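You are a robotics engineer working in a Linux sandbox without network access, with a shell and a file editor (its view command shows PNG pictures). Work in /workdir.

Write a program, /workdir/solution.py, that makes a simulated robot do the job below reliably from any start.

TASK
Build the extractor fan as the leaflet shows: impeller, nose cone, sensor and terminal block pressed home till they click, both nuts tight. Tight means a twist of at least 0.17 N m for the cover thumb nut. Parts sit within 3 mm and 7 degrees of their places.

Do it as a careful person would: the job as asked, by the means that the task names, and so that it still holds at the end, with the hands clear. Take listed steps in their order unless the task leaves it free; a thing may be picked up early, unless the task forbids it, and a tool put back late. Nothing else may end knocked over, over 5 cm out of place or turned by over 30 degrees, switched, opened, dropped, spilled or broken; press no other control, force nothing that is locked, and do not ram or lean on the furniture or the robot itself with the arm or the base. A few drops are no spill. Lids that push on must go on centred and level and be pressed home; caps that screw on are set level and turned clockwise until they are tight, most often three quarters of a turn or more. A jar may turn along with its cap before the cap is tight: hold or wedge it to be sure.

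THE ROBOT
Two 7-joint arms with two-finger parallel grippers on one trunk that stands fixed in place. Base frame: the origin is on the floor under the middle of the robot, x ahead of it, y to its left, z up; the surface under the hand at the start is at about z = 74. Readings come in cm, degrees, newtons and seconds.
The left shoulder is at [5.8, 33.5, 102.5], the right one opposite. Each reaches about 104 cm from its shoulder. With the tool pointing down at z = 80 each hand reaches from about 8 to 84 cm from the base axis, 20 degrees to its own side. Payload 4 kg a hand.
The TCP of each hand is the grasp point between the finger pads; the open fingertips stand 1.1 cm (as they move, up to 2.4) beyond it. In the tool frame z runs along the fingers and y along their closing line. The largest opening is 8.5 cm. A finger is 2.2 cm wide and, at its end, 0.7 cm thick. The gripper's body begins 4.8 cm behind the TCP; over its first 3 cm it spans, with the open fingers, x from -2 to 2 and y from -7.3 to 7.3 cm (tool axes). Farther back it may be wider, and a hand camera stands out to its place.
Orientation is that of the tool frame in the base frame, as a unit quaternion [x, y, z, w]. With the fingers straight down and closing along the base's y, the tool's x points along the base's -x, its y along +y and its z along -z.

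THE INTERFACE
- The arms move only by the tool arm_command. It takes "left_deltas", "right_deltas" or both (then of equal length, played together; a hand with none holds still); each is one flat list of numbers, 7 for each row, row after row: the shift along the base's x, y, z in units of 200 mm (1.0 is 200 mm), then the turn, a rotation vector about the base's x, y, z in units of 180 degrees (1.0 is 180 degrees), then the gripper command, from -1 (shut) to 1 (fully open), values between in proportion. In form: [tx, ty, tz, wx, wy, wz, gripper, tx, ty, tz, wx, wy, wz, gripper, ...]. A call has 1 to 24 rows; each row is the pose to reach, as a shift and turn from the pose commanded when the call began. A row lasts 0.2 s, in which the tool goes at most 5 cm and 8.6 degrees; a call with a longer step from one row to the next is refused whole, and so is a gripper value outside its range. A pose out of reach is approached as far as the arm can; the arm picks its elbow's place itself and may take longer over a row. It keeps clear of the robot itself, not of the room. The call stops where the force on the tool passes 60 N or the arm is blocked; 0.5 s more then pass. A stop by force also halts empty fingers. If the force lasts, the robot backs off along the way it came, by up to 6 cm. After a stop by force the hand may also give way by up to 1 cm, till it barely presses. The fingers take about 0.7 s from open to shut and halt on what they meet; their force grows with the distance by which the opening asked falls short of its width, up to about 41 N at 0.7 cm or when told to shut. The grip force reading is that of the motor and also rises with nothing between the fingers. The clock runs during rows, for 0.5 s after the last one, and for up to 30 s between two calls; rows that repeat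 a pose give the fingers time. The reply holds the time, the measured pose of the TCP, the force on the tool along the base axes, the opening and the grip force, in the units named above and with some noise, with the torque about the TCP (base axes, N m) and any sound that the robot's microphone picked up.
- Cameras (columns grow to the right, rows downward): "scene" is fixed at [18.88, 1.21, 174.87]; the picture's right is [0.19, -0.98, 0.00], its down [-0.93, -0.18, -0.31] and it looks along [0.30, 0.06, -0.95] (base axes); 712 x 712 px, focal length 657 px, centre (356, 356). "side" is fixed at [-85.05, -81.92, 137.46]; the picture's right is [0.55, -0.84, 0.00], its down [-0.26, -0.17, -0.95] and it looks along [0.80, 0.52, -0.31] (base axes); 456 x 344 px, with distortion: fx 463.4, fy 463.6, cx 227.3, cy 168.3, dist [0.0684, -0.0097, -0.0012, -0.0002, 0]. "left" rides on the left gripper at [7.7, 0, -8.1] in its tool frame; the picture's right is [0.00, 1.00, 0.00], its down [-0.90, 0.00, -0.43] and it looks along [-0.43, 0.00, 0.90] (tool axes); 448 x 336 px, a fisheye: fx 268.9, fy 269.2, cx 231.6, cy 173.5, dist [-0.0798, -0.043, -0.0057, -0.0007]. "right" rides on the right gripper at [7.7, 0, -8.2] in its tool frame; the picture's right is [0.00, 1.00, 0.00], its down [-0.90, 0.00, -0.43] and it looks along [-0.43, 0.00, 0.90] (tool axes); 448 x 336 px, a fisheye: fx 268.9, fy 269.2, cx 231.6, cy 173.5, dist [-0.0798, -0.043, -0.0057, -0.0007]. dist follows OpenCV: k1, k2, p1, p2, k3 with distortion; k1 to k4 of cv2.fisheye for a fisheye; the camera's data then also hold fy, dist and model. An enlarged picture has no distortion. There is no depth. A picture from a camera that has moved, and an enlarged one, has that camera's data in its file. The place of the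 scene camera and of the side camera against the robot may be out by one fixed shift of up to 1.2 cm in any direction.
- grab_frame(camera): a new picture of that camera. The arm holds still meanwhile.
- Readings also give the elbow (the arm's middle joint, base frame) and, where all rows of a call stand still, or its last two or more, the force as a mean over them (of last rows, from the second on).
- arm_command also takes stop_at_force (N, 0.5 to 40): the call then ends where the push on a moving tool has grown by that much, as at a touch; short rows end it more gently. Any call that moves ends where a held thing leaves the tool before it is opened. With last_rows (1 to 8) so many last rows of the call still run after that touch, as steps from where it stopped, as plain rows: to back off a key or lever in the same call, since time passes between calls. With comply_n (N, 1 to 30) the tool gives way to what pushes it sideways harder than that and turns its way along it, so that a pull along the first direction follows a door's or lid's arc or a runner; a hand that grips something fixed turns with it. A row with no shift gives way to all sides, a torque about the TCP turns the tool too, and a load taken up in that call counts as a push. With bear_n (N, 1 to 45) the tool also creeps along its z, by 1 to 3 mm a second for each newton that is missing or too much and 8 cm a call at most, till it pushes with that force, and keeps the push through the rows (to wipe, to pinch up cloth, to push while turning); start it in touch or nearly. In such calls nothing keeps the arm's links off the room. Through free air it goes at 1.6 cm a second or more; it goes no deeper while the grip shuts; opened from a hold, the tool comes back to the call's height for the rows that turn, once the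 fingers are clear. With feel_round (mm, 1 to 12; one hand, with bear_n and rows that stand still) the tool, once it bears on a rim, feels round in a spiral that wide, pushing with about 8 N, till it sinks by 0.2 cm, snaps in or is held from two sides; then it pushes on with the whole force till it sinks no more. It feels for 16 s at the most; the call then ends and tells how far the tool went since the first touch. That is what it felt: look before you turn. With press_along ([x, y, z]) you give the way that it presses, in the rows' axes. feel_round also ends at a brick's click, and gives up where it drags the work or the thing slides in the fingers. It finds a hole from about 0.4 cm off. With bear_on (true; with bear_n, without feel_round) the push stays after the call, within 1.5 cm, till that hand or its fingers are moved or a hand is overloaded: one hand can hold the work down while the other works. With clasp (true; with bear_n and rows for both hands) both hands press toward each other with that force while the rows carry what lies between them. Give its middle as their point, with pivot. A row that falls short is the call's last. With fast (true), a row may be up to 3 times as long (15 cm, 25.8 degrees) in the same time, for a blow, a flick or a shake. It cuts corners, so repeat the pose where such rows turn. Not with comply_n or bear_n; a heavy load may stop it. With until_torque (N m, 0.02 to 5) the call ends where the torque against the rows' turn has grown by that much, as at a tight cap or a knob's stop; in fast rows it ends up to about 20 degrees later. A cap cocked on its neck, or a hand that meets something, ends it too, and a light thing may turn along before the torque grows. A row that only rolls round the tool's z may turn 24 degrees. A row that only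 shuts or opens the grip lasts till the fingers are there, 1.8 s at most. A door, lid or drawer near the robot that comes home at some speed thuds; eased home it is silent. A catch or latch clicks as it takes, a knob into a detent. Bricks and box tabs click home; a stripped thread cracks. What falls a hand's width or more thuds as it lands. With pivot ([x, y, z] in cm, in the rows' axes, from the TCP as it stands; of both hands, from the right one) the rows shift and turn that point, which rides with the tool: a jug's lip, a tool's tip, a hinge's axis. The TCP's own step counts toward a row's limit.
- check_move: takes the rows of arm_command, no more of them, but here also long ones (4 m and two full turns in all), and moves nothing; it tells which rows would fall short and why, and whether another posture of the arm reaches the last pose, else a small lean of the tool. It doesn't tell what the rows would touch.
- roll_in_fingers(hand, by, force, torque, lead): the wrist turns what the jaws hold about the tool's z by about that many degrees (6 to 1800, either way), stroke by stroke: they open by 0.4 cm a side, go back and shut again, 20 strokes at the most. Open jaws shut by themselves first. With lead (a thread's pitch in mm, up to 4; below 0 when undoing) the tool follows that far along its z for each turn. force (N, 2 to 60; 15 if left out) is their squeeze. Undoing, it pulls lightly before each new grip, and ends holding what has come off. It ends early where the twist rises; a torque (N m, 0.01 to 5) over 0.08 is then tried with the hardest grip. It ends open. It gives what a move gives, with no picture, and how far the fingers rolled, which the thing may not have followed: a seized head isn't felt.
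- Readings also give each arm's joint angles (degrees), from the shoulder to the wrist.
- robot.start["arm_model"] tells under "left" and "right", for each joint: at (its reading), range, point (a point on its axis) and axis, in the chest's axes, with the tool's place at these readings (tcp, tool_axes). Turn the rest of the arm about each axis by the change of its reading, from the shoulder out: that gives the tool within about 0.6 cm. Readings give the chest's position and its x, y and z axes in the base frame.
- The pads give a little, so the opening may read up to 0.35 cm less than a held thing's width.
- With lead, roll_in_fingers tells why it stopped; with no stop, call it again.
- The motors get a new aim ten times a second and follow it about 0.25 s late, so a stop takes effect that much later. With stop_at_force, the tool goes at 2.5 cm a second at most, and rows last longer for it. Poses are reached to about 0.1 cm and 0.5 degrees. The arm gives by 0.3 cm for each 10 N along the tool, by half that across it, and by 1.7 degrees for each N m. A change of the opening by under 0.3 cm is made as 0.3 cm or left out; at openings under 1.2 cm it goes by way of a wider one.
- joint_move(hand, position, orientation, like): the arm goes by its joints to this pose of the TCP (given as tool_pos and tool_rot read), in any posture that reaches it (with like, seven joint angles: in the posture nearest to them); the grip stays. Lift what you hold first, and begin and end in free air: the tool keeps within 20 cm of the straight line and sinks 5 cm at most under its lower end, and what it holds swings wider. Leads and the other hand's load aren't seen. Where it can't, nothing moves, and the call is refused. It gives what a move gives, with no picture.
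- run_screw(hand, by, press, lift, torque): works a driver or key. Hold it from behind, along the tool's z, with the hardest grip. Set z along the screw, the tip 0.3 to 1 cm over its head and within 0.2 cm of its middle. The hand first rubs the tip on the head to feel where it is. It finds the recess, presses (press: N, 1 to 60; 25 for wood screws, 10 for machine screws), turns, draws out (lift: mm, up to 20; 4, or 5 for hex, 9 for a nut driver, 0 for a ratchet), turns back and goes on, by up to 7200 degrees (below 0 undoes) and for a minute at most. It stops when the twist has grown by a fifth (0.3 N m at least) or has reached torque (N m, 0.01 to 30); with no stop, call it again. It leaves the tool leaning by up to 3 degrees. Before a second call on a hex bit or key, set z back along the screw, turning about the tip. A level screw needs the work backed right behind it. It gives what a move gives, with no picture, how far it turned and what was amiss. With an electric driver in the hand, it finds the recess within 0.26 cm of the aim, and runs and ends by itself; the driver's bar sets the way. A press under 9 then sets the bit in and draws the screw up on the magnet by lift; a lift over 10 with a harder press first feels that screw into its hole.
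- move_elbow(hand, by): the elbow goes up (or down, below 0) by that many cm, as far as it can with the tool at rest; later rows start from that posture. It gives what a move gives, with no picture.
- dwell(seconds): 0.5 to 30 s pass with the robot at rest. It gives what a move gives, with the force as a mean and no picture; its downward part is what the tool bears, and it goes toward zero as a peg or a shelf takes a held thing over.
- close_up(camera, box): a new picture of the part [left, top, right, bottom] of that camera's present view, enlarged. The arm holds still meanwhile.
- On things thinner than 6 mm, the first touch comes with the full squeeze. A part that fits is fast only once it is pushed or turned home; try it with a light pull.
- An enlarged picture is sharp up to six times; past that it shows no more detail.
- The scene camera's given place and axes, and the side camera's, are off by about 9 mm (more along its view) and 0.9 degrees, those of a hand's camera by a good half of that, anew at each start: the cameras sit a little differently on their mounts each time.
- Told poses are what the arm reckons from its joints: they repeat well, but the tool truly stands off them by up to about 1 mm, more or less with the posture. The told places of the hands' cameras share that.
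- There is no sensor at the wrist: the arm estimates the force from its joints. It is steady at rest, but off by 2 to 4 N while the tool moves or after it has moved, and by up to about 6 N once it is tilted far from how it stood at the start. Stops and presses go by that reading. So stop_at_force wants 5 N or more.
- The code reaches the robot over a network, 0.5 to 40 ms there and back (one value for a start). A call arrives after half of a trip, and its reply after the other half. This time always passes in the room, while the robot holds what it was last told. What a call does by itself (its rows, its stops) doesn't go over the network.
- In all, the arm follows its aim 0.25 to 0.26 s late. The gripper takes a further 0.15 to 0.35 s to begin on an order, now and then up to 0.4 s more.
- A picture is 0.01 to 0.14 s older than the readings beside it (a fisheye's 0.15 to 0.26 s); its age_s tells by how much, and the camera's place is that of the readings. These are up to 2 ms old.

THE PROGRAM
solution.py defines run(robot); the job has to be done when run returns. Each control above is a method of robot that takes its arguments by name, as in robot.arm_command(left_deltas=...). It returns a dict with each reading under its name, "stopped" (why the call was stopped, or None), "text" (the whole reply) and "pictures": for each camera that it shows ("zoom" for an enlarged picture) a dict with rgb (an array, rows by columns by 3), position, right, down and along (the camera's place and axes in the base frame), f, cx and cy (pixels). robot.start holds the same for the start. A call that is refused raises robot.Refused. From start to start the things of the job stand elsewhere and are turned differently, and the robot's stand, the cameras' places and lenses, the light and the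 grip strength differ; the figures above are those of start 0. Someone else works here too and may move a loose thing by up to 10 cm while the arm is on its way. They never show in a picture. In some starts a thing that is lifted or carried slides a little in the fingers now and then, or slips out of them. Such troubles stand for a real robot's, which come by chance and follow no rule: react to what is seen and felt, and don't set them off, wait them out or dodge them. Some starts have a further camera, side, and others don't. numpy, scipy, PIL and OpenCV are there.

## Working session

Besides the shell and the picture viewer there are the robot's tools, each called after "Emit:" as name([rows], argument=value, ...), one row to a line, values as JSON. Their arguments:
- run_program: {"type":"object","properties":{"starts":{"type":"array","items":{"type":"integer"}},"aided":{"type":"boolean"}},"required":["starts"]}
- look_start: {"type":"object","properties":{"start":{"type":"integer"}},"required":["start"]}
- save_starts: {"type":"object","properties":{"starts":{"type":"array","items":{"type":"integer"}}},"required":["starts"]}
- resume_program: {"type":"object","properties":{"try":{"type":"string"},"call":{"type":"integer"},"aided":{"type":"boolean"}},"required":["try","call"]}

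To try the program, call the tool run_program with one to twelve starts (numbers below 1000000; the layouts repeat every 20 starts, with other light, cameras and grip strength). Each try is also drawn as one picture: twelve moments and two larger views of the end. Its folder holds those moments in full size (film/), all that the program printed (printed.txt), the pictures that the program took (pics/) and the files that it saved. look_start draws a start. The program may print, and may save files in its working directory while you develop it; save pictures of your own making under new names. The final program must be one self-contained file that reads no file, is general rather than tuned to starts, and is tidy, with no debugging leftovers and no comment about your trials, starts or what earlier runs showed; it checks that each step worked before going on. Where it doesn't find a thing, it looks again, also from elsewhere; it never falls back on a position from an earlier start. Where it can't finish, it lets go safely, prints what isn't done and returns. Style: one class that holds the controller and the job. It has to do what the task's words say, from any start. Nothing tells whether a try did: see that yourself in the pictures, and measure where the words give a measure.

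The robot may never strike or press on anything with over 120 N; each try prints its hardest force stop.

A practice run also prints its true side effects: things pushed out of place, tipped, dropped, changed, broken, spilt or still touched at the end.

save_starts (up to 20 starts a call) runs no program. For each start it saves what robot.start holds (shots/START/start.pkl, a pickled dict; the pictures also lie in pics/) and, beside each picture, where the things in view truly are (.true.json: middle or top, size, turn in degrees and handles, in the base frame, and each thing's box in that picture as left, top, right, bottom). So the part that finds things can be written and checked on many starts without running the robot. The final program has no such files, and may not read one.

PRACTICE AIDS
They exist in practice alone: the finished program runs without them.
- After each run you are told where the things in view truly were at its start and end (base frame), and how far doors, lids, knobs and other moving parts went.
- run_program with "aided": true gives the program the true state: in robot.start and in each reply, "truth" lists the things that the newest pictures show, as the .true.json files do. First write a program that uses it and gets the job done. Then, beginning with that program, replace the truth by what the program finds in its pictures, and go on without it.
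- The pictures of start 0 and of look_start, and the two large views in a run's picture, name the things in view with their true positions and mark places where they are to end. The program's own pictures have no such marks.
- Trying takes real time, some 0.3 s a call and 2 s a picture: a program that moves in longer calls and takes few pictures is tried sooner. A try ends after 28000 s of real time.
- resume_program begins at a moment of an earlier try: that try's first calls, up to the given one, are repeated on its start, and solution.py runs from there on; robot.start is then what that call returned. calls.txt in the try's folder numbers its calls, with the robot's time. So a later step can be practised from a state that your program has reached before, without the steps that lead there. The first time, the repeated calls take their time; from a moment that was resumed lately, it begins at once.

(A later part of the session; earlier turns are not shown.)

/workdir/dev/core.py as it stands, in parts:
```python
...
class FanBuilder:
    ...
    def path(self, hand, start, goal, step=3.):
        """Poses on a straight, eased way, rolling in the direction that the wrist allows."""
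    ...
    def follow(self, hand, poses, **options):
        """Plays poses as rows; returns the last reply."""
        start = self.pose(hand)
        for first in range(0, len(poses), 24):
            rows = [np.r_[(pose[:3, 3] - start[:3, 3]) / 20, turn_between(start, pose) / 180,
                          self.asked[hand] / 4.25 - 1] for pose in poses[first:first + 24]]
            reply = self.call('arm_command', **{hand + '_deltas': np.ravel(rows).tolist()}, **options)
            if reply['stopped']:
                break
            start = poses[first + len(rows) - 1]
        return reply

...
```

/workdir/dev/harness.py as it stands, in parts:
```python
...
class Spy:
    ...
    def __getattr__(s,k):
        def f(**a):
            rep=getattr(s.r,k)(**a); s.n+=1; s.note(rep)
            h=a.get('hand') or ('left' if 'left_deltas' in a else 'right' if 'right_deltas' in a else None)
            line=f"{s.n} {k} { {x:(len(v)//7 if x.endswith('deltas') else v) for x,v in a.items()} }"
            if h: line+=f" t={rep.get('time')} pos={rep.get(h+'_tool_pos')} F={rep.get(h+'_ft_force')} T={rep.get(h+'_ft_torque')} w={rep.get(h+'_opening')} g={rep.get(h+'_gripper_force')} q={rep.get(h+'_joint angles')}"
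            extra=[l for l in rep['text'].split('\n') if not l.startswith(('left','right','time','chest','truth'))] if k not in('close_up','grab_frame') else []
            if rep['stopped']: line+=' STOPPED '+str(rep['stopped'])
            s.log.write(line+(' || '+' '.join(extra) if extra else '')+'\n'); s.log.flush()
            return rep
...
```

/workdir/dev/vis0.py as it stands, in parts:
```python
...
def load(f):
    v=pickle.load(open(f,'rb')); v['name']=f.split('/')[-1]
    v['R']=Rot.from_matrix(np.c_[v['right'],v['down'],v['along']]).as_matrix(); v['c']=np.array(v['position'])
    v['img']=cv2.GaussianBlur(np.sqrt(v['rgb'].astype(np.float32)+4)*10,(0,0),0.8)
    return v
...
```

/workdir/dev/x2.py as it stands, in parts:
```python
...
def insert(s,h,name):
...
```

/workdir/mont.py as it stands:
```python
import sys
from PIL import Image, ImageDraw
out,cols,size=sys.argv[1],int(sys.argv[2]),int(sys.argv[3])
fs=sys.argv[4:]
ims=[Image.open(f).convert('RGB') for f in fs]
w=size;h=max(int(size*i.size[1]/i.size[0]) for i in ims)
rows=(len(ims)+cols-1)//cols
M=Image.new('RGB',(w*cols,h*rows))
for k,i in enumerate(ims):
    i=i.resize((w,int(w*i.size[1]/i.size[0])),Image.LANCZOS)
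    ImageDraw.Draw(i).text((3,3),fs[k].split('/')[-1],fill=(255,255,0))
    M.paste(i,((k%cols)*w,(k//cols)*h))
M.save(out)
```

```bash
cd /workdir && sed -n '/MARK motor/,$p' runs/009_start0/log.txt | grep -v -e ' dwell' -e close_up | sed 's/ q=\[[^]]*\]//; s/arm_command //; s/left_deltas/L/' | cut -c1-260; python3 mont.py v.png 6 315 $(ls runs/009_start0/d*.jpg | tail -25 | head -24)
```

```text
# MARK motor 31
32 {'L': 12} t=73.0 pos=[35.19, 22.06, 81.93] F=[-0.2, 1.3, 0.3] T=[-0.3, -0.04, -0.04] w=5.24 g=0.0
# look motor 0.88 [-0.032  0.02   0.   ] cost 0.68 5.199999999999999 8.766005180722528
35 {'L': 1} t=74.8 pos=[35.16, 22.17, 81.93] F=[-0.3, 0.7, 0.0] T=[-0.17, -0.05, -0.1] w=5.24 g=0.1
36 {'L': 1} t=75.5 pos=[35.18, 22.04, 82.07] F=[0.6, 2.5, -1.9] T=[-0.46, 0.09, -0.12] w=5.24 g=0.0
37 {'L': 1} t=76.4 pos=[35.11, 22.09, 81.93] F=[-1.8, 2.8, 0.1] T=[-0.47, -0.29, -0.21] w=5.24 g=0.1
38 {'L': 11, 'stop_at_force': 10} t=79.1 pos=[35.11, 22.08, 77.69] F=[-0.3, 2.3, 0.5] T=[-0.42, 0.08, -0.07] w=5.24 g=0.1
# at grasp [-0.044 -0.008 -0.032]
39 {'L': 1} t=80.8 pos=[35.13, 22.06, 77.72] F=[0.6, 0.7, 0.7] T=[-0.17, 0.17, -0.08] w=3.76 g=39.5
# held 3.76 [ 0.029 -0.032  3.32 ]
# closed motor 0.88 shift in tool [-0.003 -0.019 -0.003] [-0.066  0.154  0.   ]
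# closed motor 0.89 shift in tool [ 0.008 -0.018 -0.017] [-0.067  0.204  0.001]
42 {'L': 3} t=83.1 pos=[35.16, 22.05, 79.68] F=[-0.7, 2.0, 0.8] T=[-0.41, -0.08, -0.1] w=3.76 g=39.8
# place cost 0.7829048007337702 -45.731084327415644
43 {'L': 14} t=86.6 pos=[41.75, 0.31, 79.9] F=[0.1, 1.5, -0.5] T=[-0.24, 0.09, 0.04] w=3.76 g=40.1
# hover motor 0.89 shift in tool [0.008 0.    0.   ] [0.005 0.171 0.   ]
# hover motor 0.89 shift in tool [0.008 0.    0.001] [0.005 0.179 0.   ]
# plate 0.75 [-0.003  0.021 -0.007] [-0.009 -0.006 -0.053]
47 {'L': 2} t=88.8 pos=[41.78, 0.32, 78.84] F=[0.3, 0.4, -1.5] T=[-0.13, 0.13, 0.0] w=3.76 g=39.5
48 {'L': 1} t=89.5 pos=[41.79, 0.28, 78.9] F=[-0.1, 2.0, -1.6] T=[-0.4, 0.05, -0.07] w=3.76 g=39.8
49 {'L': 1} t=90.3 pos=[41.77, 0.35, 78.86] F=[-0.3, 1.9, -1.9] T=[-0.39, -0.02, -0.03] w=3.76 g=40.1
# hover err [-0.02   0.018  1.023] [-0.373  0.196 -0.283]
# MARK in_motor 50
51 {'L': 9, 'stop_at_force': 8} t=94.0 pos=[41.82, 0.36, 77.81] F=[-0.2, 1.3, -0.5] T=[-0.27, 0.05, 0.01] w=3.76 g=39.4 STOPPED stopped in row 9 (left hand): the force on the tool changed by as much as was asked; the commanded pose now lies on the row's line, 
# touch [ 0.03   0.028 -0.027]
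52 {'L': 1} t=95.6 pos=[41.82, 0.36, 77.8] F=[-0.1, 1.2, -0.7] T=[-0.27, 0.03, 0.0] w=4.49 g=0.0
53 {'L': 4} t=97.0 pos=[41.83, 0.39, 81.87] F=[0.1, 0.4, -0.7] T=[-0.19, 0.06, -0.15] w=4.49 g=0.1
# seated motor 0.86 [0.041 0.02  0.025] [74.5, 78.3]
# MARK impeller 56
57 {'L': 15} t=102.9 pos=[34.55, 32.78, 80.85] F=[1.3, 0.4, 0.2] T=[-0.18, 0.17, -0.05] w=4.16 g=0.1
# look impeller 0.87 [0.004 0.083 0.002] cost 1.01 4.18 -1.1593614863898247
60 {'L': 1} t=104.8 pos=[34.61, 32.87, 80.89] F=[-1.6, -0.7, 0.5] T=[-0.04, -0.3, -0.01] w=4.16 g=0.1
61 {'L': 1} t=105.5 pos=[34.6, 32.86, 80.99] F=[-1.7, 1.9, -0.6] T=[-0.38, -0.3, -0.03] w=4.16 g=0.1
62 {'L': 1} t=106.2 pos=[34.61, 32.86, 80.91] F=[1.1, 0.2, -0.5] T=[-0.08, 0.13, -0.05] w=4.16 g=0.1
63 {'L': 8, 'stop_at_force': 10} t=108.3 pos=[34.64, 32.86, 78.02] F=[0.0, 2.4, -0.4] T=[-0.46, 0.03, 0.01] w=4.16 g=0.0
# at grasp [ 0.028 -0.005  0.002]
64 {'L': 1} t=109.5 pos=[34.64, 32.87, 78.02] F=[0.2, 2.7, -0.4] T=[-0.44, 0.03, 0.02] w=2.79 g=40.9
# held 2.79 [-0.027  0.018  3.624]
# closed impeller 0.88 shift in tool [-0.02  -0.01  -0.004] [-0.06  -0.296 -0.155]
# closed impeller 0.88 shift in tool [ 0.001 -0.008 -0.033] [-0.084 -0.201 -0.175]
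67 {'L': 3} t=111.8 pos=[34.59, 32.84, 80.0] F=[1.2, 1.1, -1.2] T=[-0.17, 0.14, -0.02] w=2.79 g=41.1
# place cost 0.18125557951487156 14.260547380768054
68 {'L': 16} t=115.7 pos=[41.87, 0.31, 83.24] F=[-1.3, 1.1, -0.4] T=[-0.21, -0.19, -0.19] w=2.79 g=40.9
# hover impeller 0.87 shift in tool [ 0.027  0.003 -0.005] [-0.043  0.301  0.122]
# hover impeller 0.87 shift in tool [ 0.044  0.005 -0.032] [-0.041  0.456  0.1  ]
# plate 0.82 [0.004 0.056 0.011] [-0.001 -0.01  -0.017]
72 {'L': 2} t=117.9 pos=[41.73, 0.41, 82.14] F=[-0.6, 1.1, 1.3] T=[-0.34, -0.11, -0.03] w=2.79 g=40.6
73 {'L': 1} t=118.7 pos=[41.97, 0.28, 82.18] F=[-0.5, 2.3, 0.2] T=[-0.51, -0.09, -0.18] w=2.79 g=40.7
74 {'L': 1} t=119.4 pos=[41.82, 0.37, 82.29] F=[0.2, -0.5, -1.5] T=[-0.08, -0.02, -0.19] w=2.79 g=40.7
# hover err [-0.006  0.039  1.594] [-0.199 -0.368 -0.2  ]
# MARK in_impeller 75
76 {'L': 13, 'stop_at_force': 8} t=123.6 pos=[41.85, 0.32, 80.85] F=[1.1, -0.1, 1.2] T=[-0.05, 0.16, -0.04] w=2.79 g=40.7 STOPPED stopped in row 13 (left hand): the force on the tool changed by as much as was asked; the commanded pose now lies on the row's lin
# touch [ 0.024 -0.011  0.154]
77 {'L': 10, 'bear_n': 15} t=126.1 pos=[41.87, 0.28, 80.82] F=[-1.0, 2.5, 15.6] T=[-0.03, 0.15, -0.05] w=2.79 g=40.7
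# press 15 [ 0.044 -0.051  0.124]
78 {'L': 10, 'bear_n': 30} t=128.7 pos=[41.89, 0.28, 80.71] F=[-4.4, 6.6, 29.2] T=[-0.05, 0.21, -0.04] w=2.79 g=40.5 || heard: snap
# press 30 [ 0.064 -0.051  0.014]
79 {'L': 10, 'bear_n': 45} t=131.2 pos=[41.91, 0.25, 80.62] F=[-7.3, 8.2, 44.8] T=[0.29, 0.33, -0.04] w=2.79 g=40.5
# press 45 [ 0.084 -0.081 -0.076]
80 {'L': 1} t=133.1 pos=[41.93, 0.3, 80.65] F=[-1.4, -0.4, 1.3] T=[-0.01, -0.12, -0.05] w=3.43 g=0.0
81 {'L': 4} t=134.5 pos=[41.78, 0.37, 82.3] F=[0.5, 0.4, -1.8] T=[-0.19, 0.14, -0.08] w=3.43 g=0.0
# seated impeller 0.74 [ 0.04  -0.03  -0.054] [77.1, 79.8]
# MARK cone 84
85 {'L': 14} t=140.2 pos=[41.34, 24.49, 79.71] F=[0.0, 0.5, 0.3] T=[-0.09, 0.16, 0.0] w=3.43 g=0.1
# look nose cone 0.98 [0.003 0.03  0.   ] cost 0.32 3.6 18.442158973796122
88 {'L': 1} t=142.1 pos=[41.47, 24.66, 79.78] F=[-1.1, 0.5, 0.8] T=[-0.01, -0.05, -0.16] w=3.43 g=0.1
89 {'L': 1} t=142.8 pos=[41.46, 24.67, 79.79] F=[-0.9, 0.3, 0.8] T=[0.0, -0.05, -0.18] w=3.43 g=0.1
90 {'L': 1} t=143.7 pos=[41.39, 24.67, 79.84] F=[0.6, 1.4, -0.2] T=[-0.13, 0.1, -0.18] w=3.43 g=0.1
91 {'L': 8, 'stop_at_force': 10} t=145.8 pos=[41.39, 24.61, 77.0] F=[-0.4, 1.2, -0.1] T=[-0.16, -0.08, -0.03] w=3.43 g=0.0
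# at grasp [-0.044 -0.019 -0.025]
92 {'L': 1} t=146.9 pos=[41.37, 24.6, 77.09] F=[-0.4, 1.4, -0.4] T=[-0.2, -0.06, -0.12] w=2.16 g=40.8
# held 2.16 [ 0.07  -0.012  2.673]
# closed nose cone 0.87 shift in tool [ 0.009 -0.025  0.004] [-0.235 -0.715 -0.039]
# closed nose cone 0.92 shift in tool [-0.077 -0.035  0.109] [-0.153 -1.777 -0.077]
95 {'L': 3} t=149.2 pos=[41.45, 24.58, 79.1] F=[0.8, 0.1, -1.0] T=[-0.13, 0.18, -0.12] w=2.16 g=40.7
# place cost 0.11996127782193453 -60.67629626023439
96 {'L': 14} t=152.9 pos=[41.67, 0.43, 83.67] F=[-0.3, 1.9, 0.7] T=[-0.31, 0.11, 0.11] w=2.16 g=40.6
# hover nose cone 0.79 shift in tool [0.013 0.001 0.004] [-0.176  0.926  0.012]
# hover nose cone 0.8 shift in tool [-0.085 -0.008  0.123] [-0.08  -0.073 -0.018]
# plate 0.85 [ 0.045 -0.015 -0.003] [-0.014  0.007  0.073]
100 {'L': 2} t=155.0 pos=[41.77, 0.39, 82.67] F=[0.9, 1.7, 0.6] T=[-0.32, 0.23, 0.02] w=2.16 g=40.2
101 {'L': 1} t=155.8 pos=[41.77, 0.4, 82.67] F=[0.7, 2.1, 1.4] T=[-0.37, 0.18, 0.01] w=2.16 g=40.5
102 {'L': 1} t=156.5 pos=[41.77, 0.28, 82.68] F=[-0.9, 1.2, -0.4] T=[-0.26, -0.02, -0.03] w=2.16 g=41.0
# hover err [ 0.011 -0.091  0.913] [ 0.095  0.484 -0.211]
# MARK in_cone 103
104 {'L': 9, 'stop_at_force': 8} t=159.7 pos=[41.76, 0.36, 82.07] F=[0.9, 0.9, 1.2] T=[-0.16, 0.12, -0.03] w=2.16 g=40.9 STOPPED stopped in row 8 (left hand): the force on the tool changed by as much as was asked; the commanded pose now lies on the row's line,
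# touch [ 0.001 -0.011  0.303]
105 {'L': 10, 'bear_n': 15} t=162.2 pos=[41.81, 0.33, 81.93] F=[0.2, 2.5, 14.2] T=[-0.11, 0.21, 0.03] w=2.16 g=41.0 || heard: snap
# press 15 [ 0.051 -0.041  0.163]
106 {'L': 10, 'bear_n': 30} t=164.8 pos=[41.82, 0.26, 81.87] F=[-3.0, 5.5, 29.9] T=[-0.09, 0.22, 0.02] w=2.16 g=41.0
# press 30 [ 0.061 -0.111  0.103]
107 {'L': 10, 'bear_n': 45} t=167.3 pos=[41.84, 0.19, 81.55] F=[-6.9, 7.7, 45.0] T=[-0.03, 0.2, 0.04] w=2.16 g=40.6
# press 45 [ 0.081 -0.181 -0.217]
108 {'L': 1} t=169.4 pos=[41.82, 0.29, 81.6] F=[-0.7, 0.7, -1.2] T=[-0.21, -0.03, 0.06] w=2.93 g=0.0
109 {'L': 4} t=170.7 pos=[41.8, 0.37, 83.33] F=[-0.5, -0.1, -2.3] T=[-0.1, -0.11, -0.1] w=2.93 g=0.1
# seated nose cone 0.98 [0.004 0.009 0.09 ] [79.2, 80.7]
# MARK board 112
113 {'L': 15} t=176.4 pos=[52.12, 22.69, 82.17] F=[0.0, 0.9, 0.3] T=[-0.15, 0.04, 0.02] w=6.45 g=0.1
# look timer board 1.0 [ 0.047 -0.018 -0.008] cost 0.38 6.4 -87.69017933409842
116 {'L': 1} t=178.3 pos=[52.11, 22.67, 82.13] F=[-0.2, 0.0, -0.2] T=[-0.06, 0.04, -0.01] w=6.45 g=0.1
117 {'L': 1} t=179.0 pos=[52.14, 22.72, 82.11] F=[-0.9, 1.1, -1.0] T=[-0.18, -0.08, -0.03] w=6.45 g=0.1
118 {'L': 1} t=179.7 pos=[52.13, 22.73, 82.23] F=[-0.6, 0.9, -0.7] T=[-0.21, -0.05, -0.07] w=6.45 g=0.0
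119 {'L': 9, 'stop_at_force': 10} t=182.1 pos=[52.13, 22.75, 79.04] F=[0.8, 1.0, 1.4] T=[-0.35, 0.0, -0.01] w=6.45 g=0.1
# at grasp [-0.007  0.047 -0.027]
120 {'L': 1} t=183.9 pos=[52.13, 22.75, 79.07] F=[0.9, 1.1, 1.1] T=[-0.35, 0.01, -0.03] w=4.99 g=40.5
# held 4.99 [ 0.065 -0.021  4.695]
# closed timer board 1.0 shift in tool [-0.099 -0.028  0.002] [-0.143 -0.889  0.028]
# closed timer board 1.0 shift in tool [-0.02  -0.031  0.201] [-0.126  2.849 -0.21 ]
123 {'L': 3} t=186.2 pos=[52.15, 22.7, 81.16] F=[-0.7, 0.5, -1.8] T=[-0.19, -0.18, 0.06] w=4.99 g=40.3
# place cost 0.4614974322921823 -75.78740500182123
124 {'L': 21} t=191.0 pos=[44.56, -5.52, 81.31] F=[-1.0, 1.4, 0.7] T=[-0.26, -0.01, -0.05] w=4.99 g=40.2
# hover timer board 0.98 shift in tool [0.05  0.003 0.005] [ 0.046  0.725 -0.042]
# hover timer board 0.99 shift in tool [ 0.02  -0.003  0.062] [ 0.036  0.994 -0.004]
# plate 0.76 [ 0.009 -0.056  0.001] [-0.005 -0.002  0.041]
128 {'L': 2} t=193.2 pos=[44.61, -5.58, 80.46] F=[-1.2, 0.7, 0.6] T=[-0.19, -0.04, 0.0] w=4.99 g=40.1
129 {'L': 1} t=193.9 pos=[44.6, -5.58, 80.5] F=[-1.3, 0.8, 0.6] T=[-0.17, -0.06, -0.01] w=4.99 g=40.0
130 {'L': 1} t=194.6 pos=[44.51, -5.61, 80.4] F=[-0.4, 1.2, 1.0] T=[-0.2, 0.06, -0.06] w=4.99 g=40.0
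# hover err [-0.056 -0.009  1.214] [0.05  0.053 0.005]
# MARK in_board 131
132 {'L': 10, 'stop_at_force': 8} t=198.6 pos=[44.53, -5.59, 79.19] F=[-0.3, 3.0, 1.9] T=[-0.39, -0.01, -0.07] w=4.99 g=40.7 STOPPED stopped in row 10 (left hand): the force on the tool changed by as much as was asked; the commanded pose now lies on the row's 
# touch [-0.036  0.011  0.004]
133 {'L': 1} t=199.7 pos=[44.53, -5.6, 79.18] F=[-0.3, 2.7, 1.2] T=[-0.42, -0.01, -0.06] w=5.68 g=0.0
134 {'L': 4} t=201.0 pos=[44.6, -5.62, 83.18] F=[-0.2, 0.3, -1.6] T=[-0.1, 0.12, 0.05] w=5.68 g=0.1
# seated timer board 0.97 [-0.028 -0.007 -0.103] [74.5, 78.7]
# MARK capacitor 137
138 {'L': 19} t=207.8 pos=[53.26, 26.53, 82.11] F=[-0.1, 0.9, -0.1] T=[-0.26, 0.07, -0.01] w=3.17 g=0.1
# look capacitor 0.99 [-0.013  0.016  0.001] cost 0.38 3.2 -85.01351367153343
141 {'L': 2} t=209.9 pos=[53.22, 26.43, 82.13] F=[1.0, 2.2, -0.6] T=[-0.43, 0.17, -0.03] w=3.17 g=0.1
142 {'L': 1} t=210.6 pos=[53.29, 26.5, 82.11] F=[0.0, 1.1, -0.8] T=[-0.21, 0.03, -0.08] w=3.17 g=0.1
143 {'L': 1} t=211.3 pos=[53.3, 26.48, 82.0] F=[-1.3, 0.9, -0.1] T=[-0.15, -0.16, -0.06] w=3.17 g=0.1
144 {'L': 9, 'stop_at_force': 10} t=213.6 pos=[53.29, 26.54, 78.8] F=[-0.7, 1.5, 0.6] T=[-0.33, 0.03, -0.12] w=3.17 g=0.0
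# at grasp [0.015 0.057 0.007]
145 {'L': 1} t=214.8 pos=[53.29, 26.54, 78.81] F=[-0.9, 1.5, 0.9] T=[-0.28, 0.0, -0.1] w=1.76 g=40.5
# held 1.76 [0.063 0.01  4.442]
# closed capacitor 0.97 shift in tool [-0.013 -0.026 -0.001] [-0.228  0.12   0.004]
# closed capacitor 0.98 shift in tool [-0.004 -0.023 -0.018] [-0.247  0.034 -0.001]
148 {'L': 3} t=217.0 pos=[53.27, 26.45, 80.8] F=[-0.8, 0.6, -1.9] T=[-0.19, 0.04, -0.1] w=1.76 g=41.0
# place cost 0.286482756874952 -45.49253423154999
149 {'L': 14} t=220.5 pos=[35.84, 5.29, 81.29] F=[1.3, 0.6, 1.2] T=[-0.12, 0.33, -0.19] w=1.76 g=40.8
# hover capacitor 0.93 shift in tool [0.005 0.007 0.001] [-0.104  0.292  0.011]
# hover capacitor 0.9 shift in tool [ 0.053  0.013 -0.106] [ 0.205 -0.226 -0.003]
# plate 0.88 [0.007 0.033 0.006] [-0.001 -0.001 -0.055]
153 {'L': 2} t=222.7 pos=[35.83, 5.28, 80.18] F=[0.3, 0.5, -1.8] T=[-0.13, 0.14, -0.15] w=1.76 g=40.9
154 {'L': 1} t=223.4 pos=[35.95, 5.31, 80.17] F=[-0.4, -0.4, -1.1] T=[0.03, 0.01, -0.15] w=1.76 g=40.7
155 {'L': 1} t=224.1 pos=[35.82, 5.32, 80.2] F=[0.1, 1.0, -1.3] T=[-0.12, 0.05, -0.17] w=1.76 g=40.8
# hover err [-0.045  0.024  1.251] [ 0.377 -0.139 -0.139]
# MARK in_capacitor 156
157 {'L': 11, 'stop_at_force': 8} t=228.4 pos=[35.8, 5.29, 78.92] F=[1.6, 2.8, -0.5] T=[-0.38, 0.28, -0.05] w=1.76 g=40.7 STOPPED stopped in row 11 (left hand): the force on the tool changed by as much as was asked; the commanded pose now lies on the row's lin
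# touch [-0.065 -0.006 -0.029]
158 {'L': 1} t=229.8 pos=[35.8, 5.3, 78.91] F=[1.4, 1.0, -0.6] T=[-0.22, 0.31, -0.06] w=2.53 g=0.1
159 {'L': 4} t=231.1 pos=[35.87, 5.26, 82.94] F=[0.2, -0.9, -1.2] T=[0.07, 0.18, 0.0] w=2.53 g=0.1
# seated capacitor 0.99 [-0.018 -0.019 -0.004] [74.5, 78.3]
# MARK end 162
```

View /workdir/v.png

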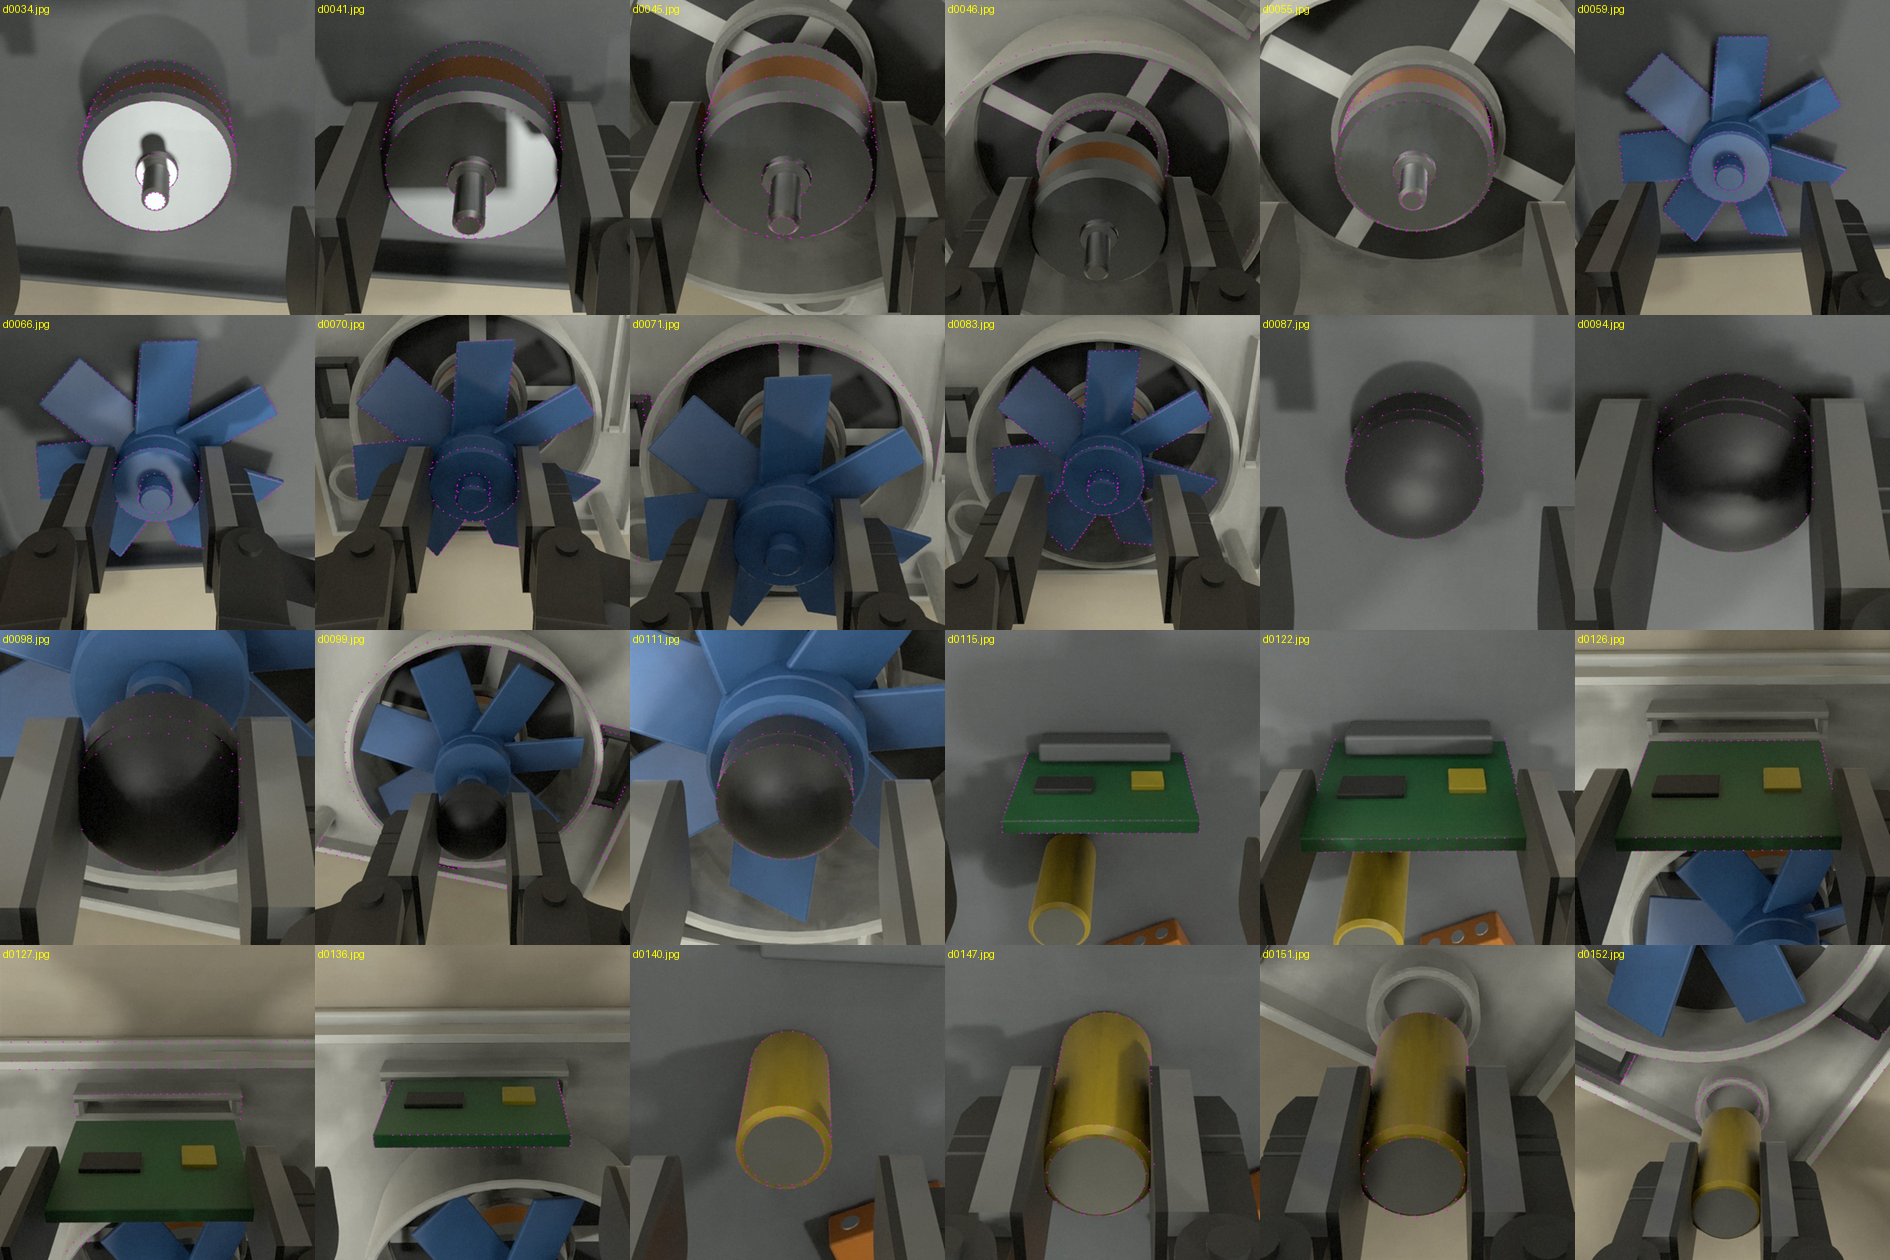

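```bash
cd /workdir && grep -E '^(51|76|77|78|79|80|81) ' runs/009_start0/log.txt | cut -c1-900; sed -n 74,84p runs/009_start0/calls.txt; python3 - <<'E'
import pickle
for m in('impeller','in_impeller'):
    st=pickle.load(open(f'/workdir/runs/009_start0/mark_{m}.pkl','rb')) if 0 else None
E
python3 - <<'E'
import pickle,sys
sys.path.insert(0,'/workdir')
st=pickle.load(open('/workdir/runs/009_start0/mark_cone.pkl','rb')); print(st['readings']['text']); print(list(st['readings']))
E
```

```text
51 arm_command {'left_deltas': 9, 'stop_at_force': 8} t=94.0 pos=[41.82, 0.36, 77.81] F=[-0.2, 1.3, -0.5] T=[-0.27, 0.05, 0.01] w=3.76 g=39.4 q=[22.5, 48.2, -32.0, 96.9, 33.8, 45.2, -24.8] STOPPED stopped in row 9 (left hand): the force on the tool changed by as much as was asked; the commanded pose now lies on the row's line, as far along as the tool got || stopped in row 9 (left hand): the force on the tool changed by as much as was asked; the commanded pose now lies on the row's line, as far along as the tool got
76 arm_command {'left_deltas': 13, 'stop_at_force': 8} t=123.6 pos=[41.85, 0.32, 80.85] F=[1.1, -0.1, 1.2] T=[-0.05, 0.16, -0.04] w=2.79 g=40.7 q=[31.1, 41.9, -17.7, 95.8, 16.8, 45.4, -70.8] STOPPED stopped in row 13 (left hand): the force on the tool changed by as much as was asked; the commanded pose now lies on the row's line, as far along as the tool got || stopped in row 13 (left hand): the force on the tool changed by as much as was asked; the commanded pose now lies on the row's line, as far along as the tool got
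77 arm_command {'left_deltas': 10, 'bear_n': 15} t=126.1 pos=[41.87, 0.28, 80.82] F=[-1.0, 2.5, 15.6] T=[-0.03, 0.15, -0.05] w=2.79 g=40.7 q=[31.2, 41.8, -17.6, 96.0, 16.8, 45.1, -70.8]
78 arm_command {'left_deltas': 10, 'bear_n': 30} t=128.7 pos=[41.89, 0.28, 80.71] F=[-4.4, 6.6, 29.2] T=[-0.05, 0.21, -0.04] w=2.79 g=40.5 q=[31.4, 42.0, -17.4, 96.0, 16.8, 44.9, -70.9] || heard: snap
79 arm_command {'left_deltas': 10, 'bear_n': 45} t=131.2 pos=[41.91, 0.25, 80.62] F=[-7.3, 8.2, 44.8] T=[0.29, 0.33, -0.04] w=2.79 g=40.5 q=[31.5, 42.0, -17.2, 96.1, 16.9, 44.7, -70.9]
80 arm_command {'left_deltas': 1} t=133.1 pos=[41.93, 0.3, 80.65] F=[-1.4, -0.4, 1.3] T=[-0.01, -0.12, -0.05] w=3.43 g=0.0 q=[31.6, 41.8, -17.0, 96.3, 16.7, 44.5, -70.8]
81 arm_command {'left_deltas': 4} t=134.5 pos=[41.78, 0.37, 82.3] F=[0.5, 0.4, -1.8] T=[-0.19, 0.14, -0.08] w=3.43 g=0.0 q=[31.0, 40.2, -17.7, 95.7, 15.5, 46.8, -69.7]
74 119.4 s arm_command
75 120.4 s dwell
76 123.6 s arm_command
77 126.1 s arm_command
78 128.7 s arm_command
79 131.2 s arm_command
80 133.1 s arm_command
81 134.5 s arm_command
82 135.5 s dwell
83 135.5 s close_up
84 136.6 s dwell
time: 136.6
left_tool_pos: [41.76, 0.37, 82.28]
left_tool_rot: [0.992, 0.124, -0.002, -0.002]
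left_ft_force: [0.7, 0.4, -1.8]
left_mean force: [0.61, 0.41, -1.8]
left_ft_torque: [-0.18, 0.15, -0.1]
left_opening: 3.43
left_gripper_force: 0.1
left_joint angles: [31.0, 40.3, -17.7, 95.6, 15.5, 46.9, -69.7]
left_elbow: [29.48, 19.6, 134.7]
right_tool_pos: [38.0, -42.01, 105.98]
right_tool_rot: [1.0, 0.001, 0.0, -0.002]
right_ft_force: [-1.4, 1.5, -1.3]
right_mean force: [-1.36, 1.54, -1.23]
right_ft_torque: [-0.32, -0.23, -0.02]
right_opening: 8.51
right_gripper_force: 0.1
right_joint angles: [-9.8, 3.6, 6.8, 100.3, -0.7, 76.3, 16.9]
right_elbow: [8.59, -34.01, 144.49]
chest position: [-0.0, -0.01, 102.48]
chest axes: [[1.0, 0.0, 0.0], [0.0, 1.0, 0.0], [0.0, 0.0, 1.0]]
['stopped', 'text', 'time', 'left_tool_pos', 'left_tool_rot', 'left_ft_force', 'left_ft_torque', 'left_opening', 'left_gripper_force', 'left_joint angles', 'left_elbow', 'right_tool_pos', 'right_tool_rot', 'right_ft_force', 'right_ft_torque', 'right_opening', 'right_gripper_force', 'right_joint angles', 'right_elbow', 'chest position', 'chest axes', 'truth', 'pictures', 'arm_model', "right joints allow a turn about the tool's z of", "left joints allow a turn about the tool's z of", 'left_mean force', 'right_mean force', 'stopped in row 9 (left hand)', 'stopped in row 13 (left hand)', 'heard']
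```

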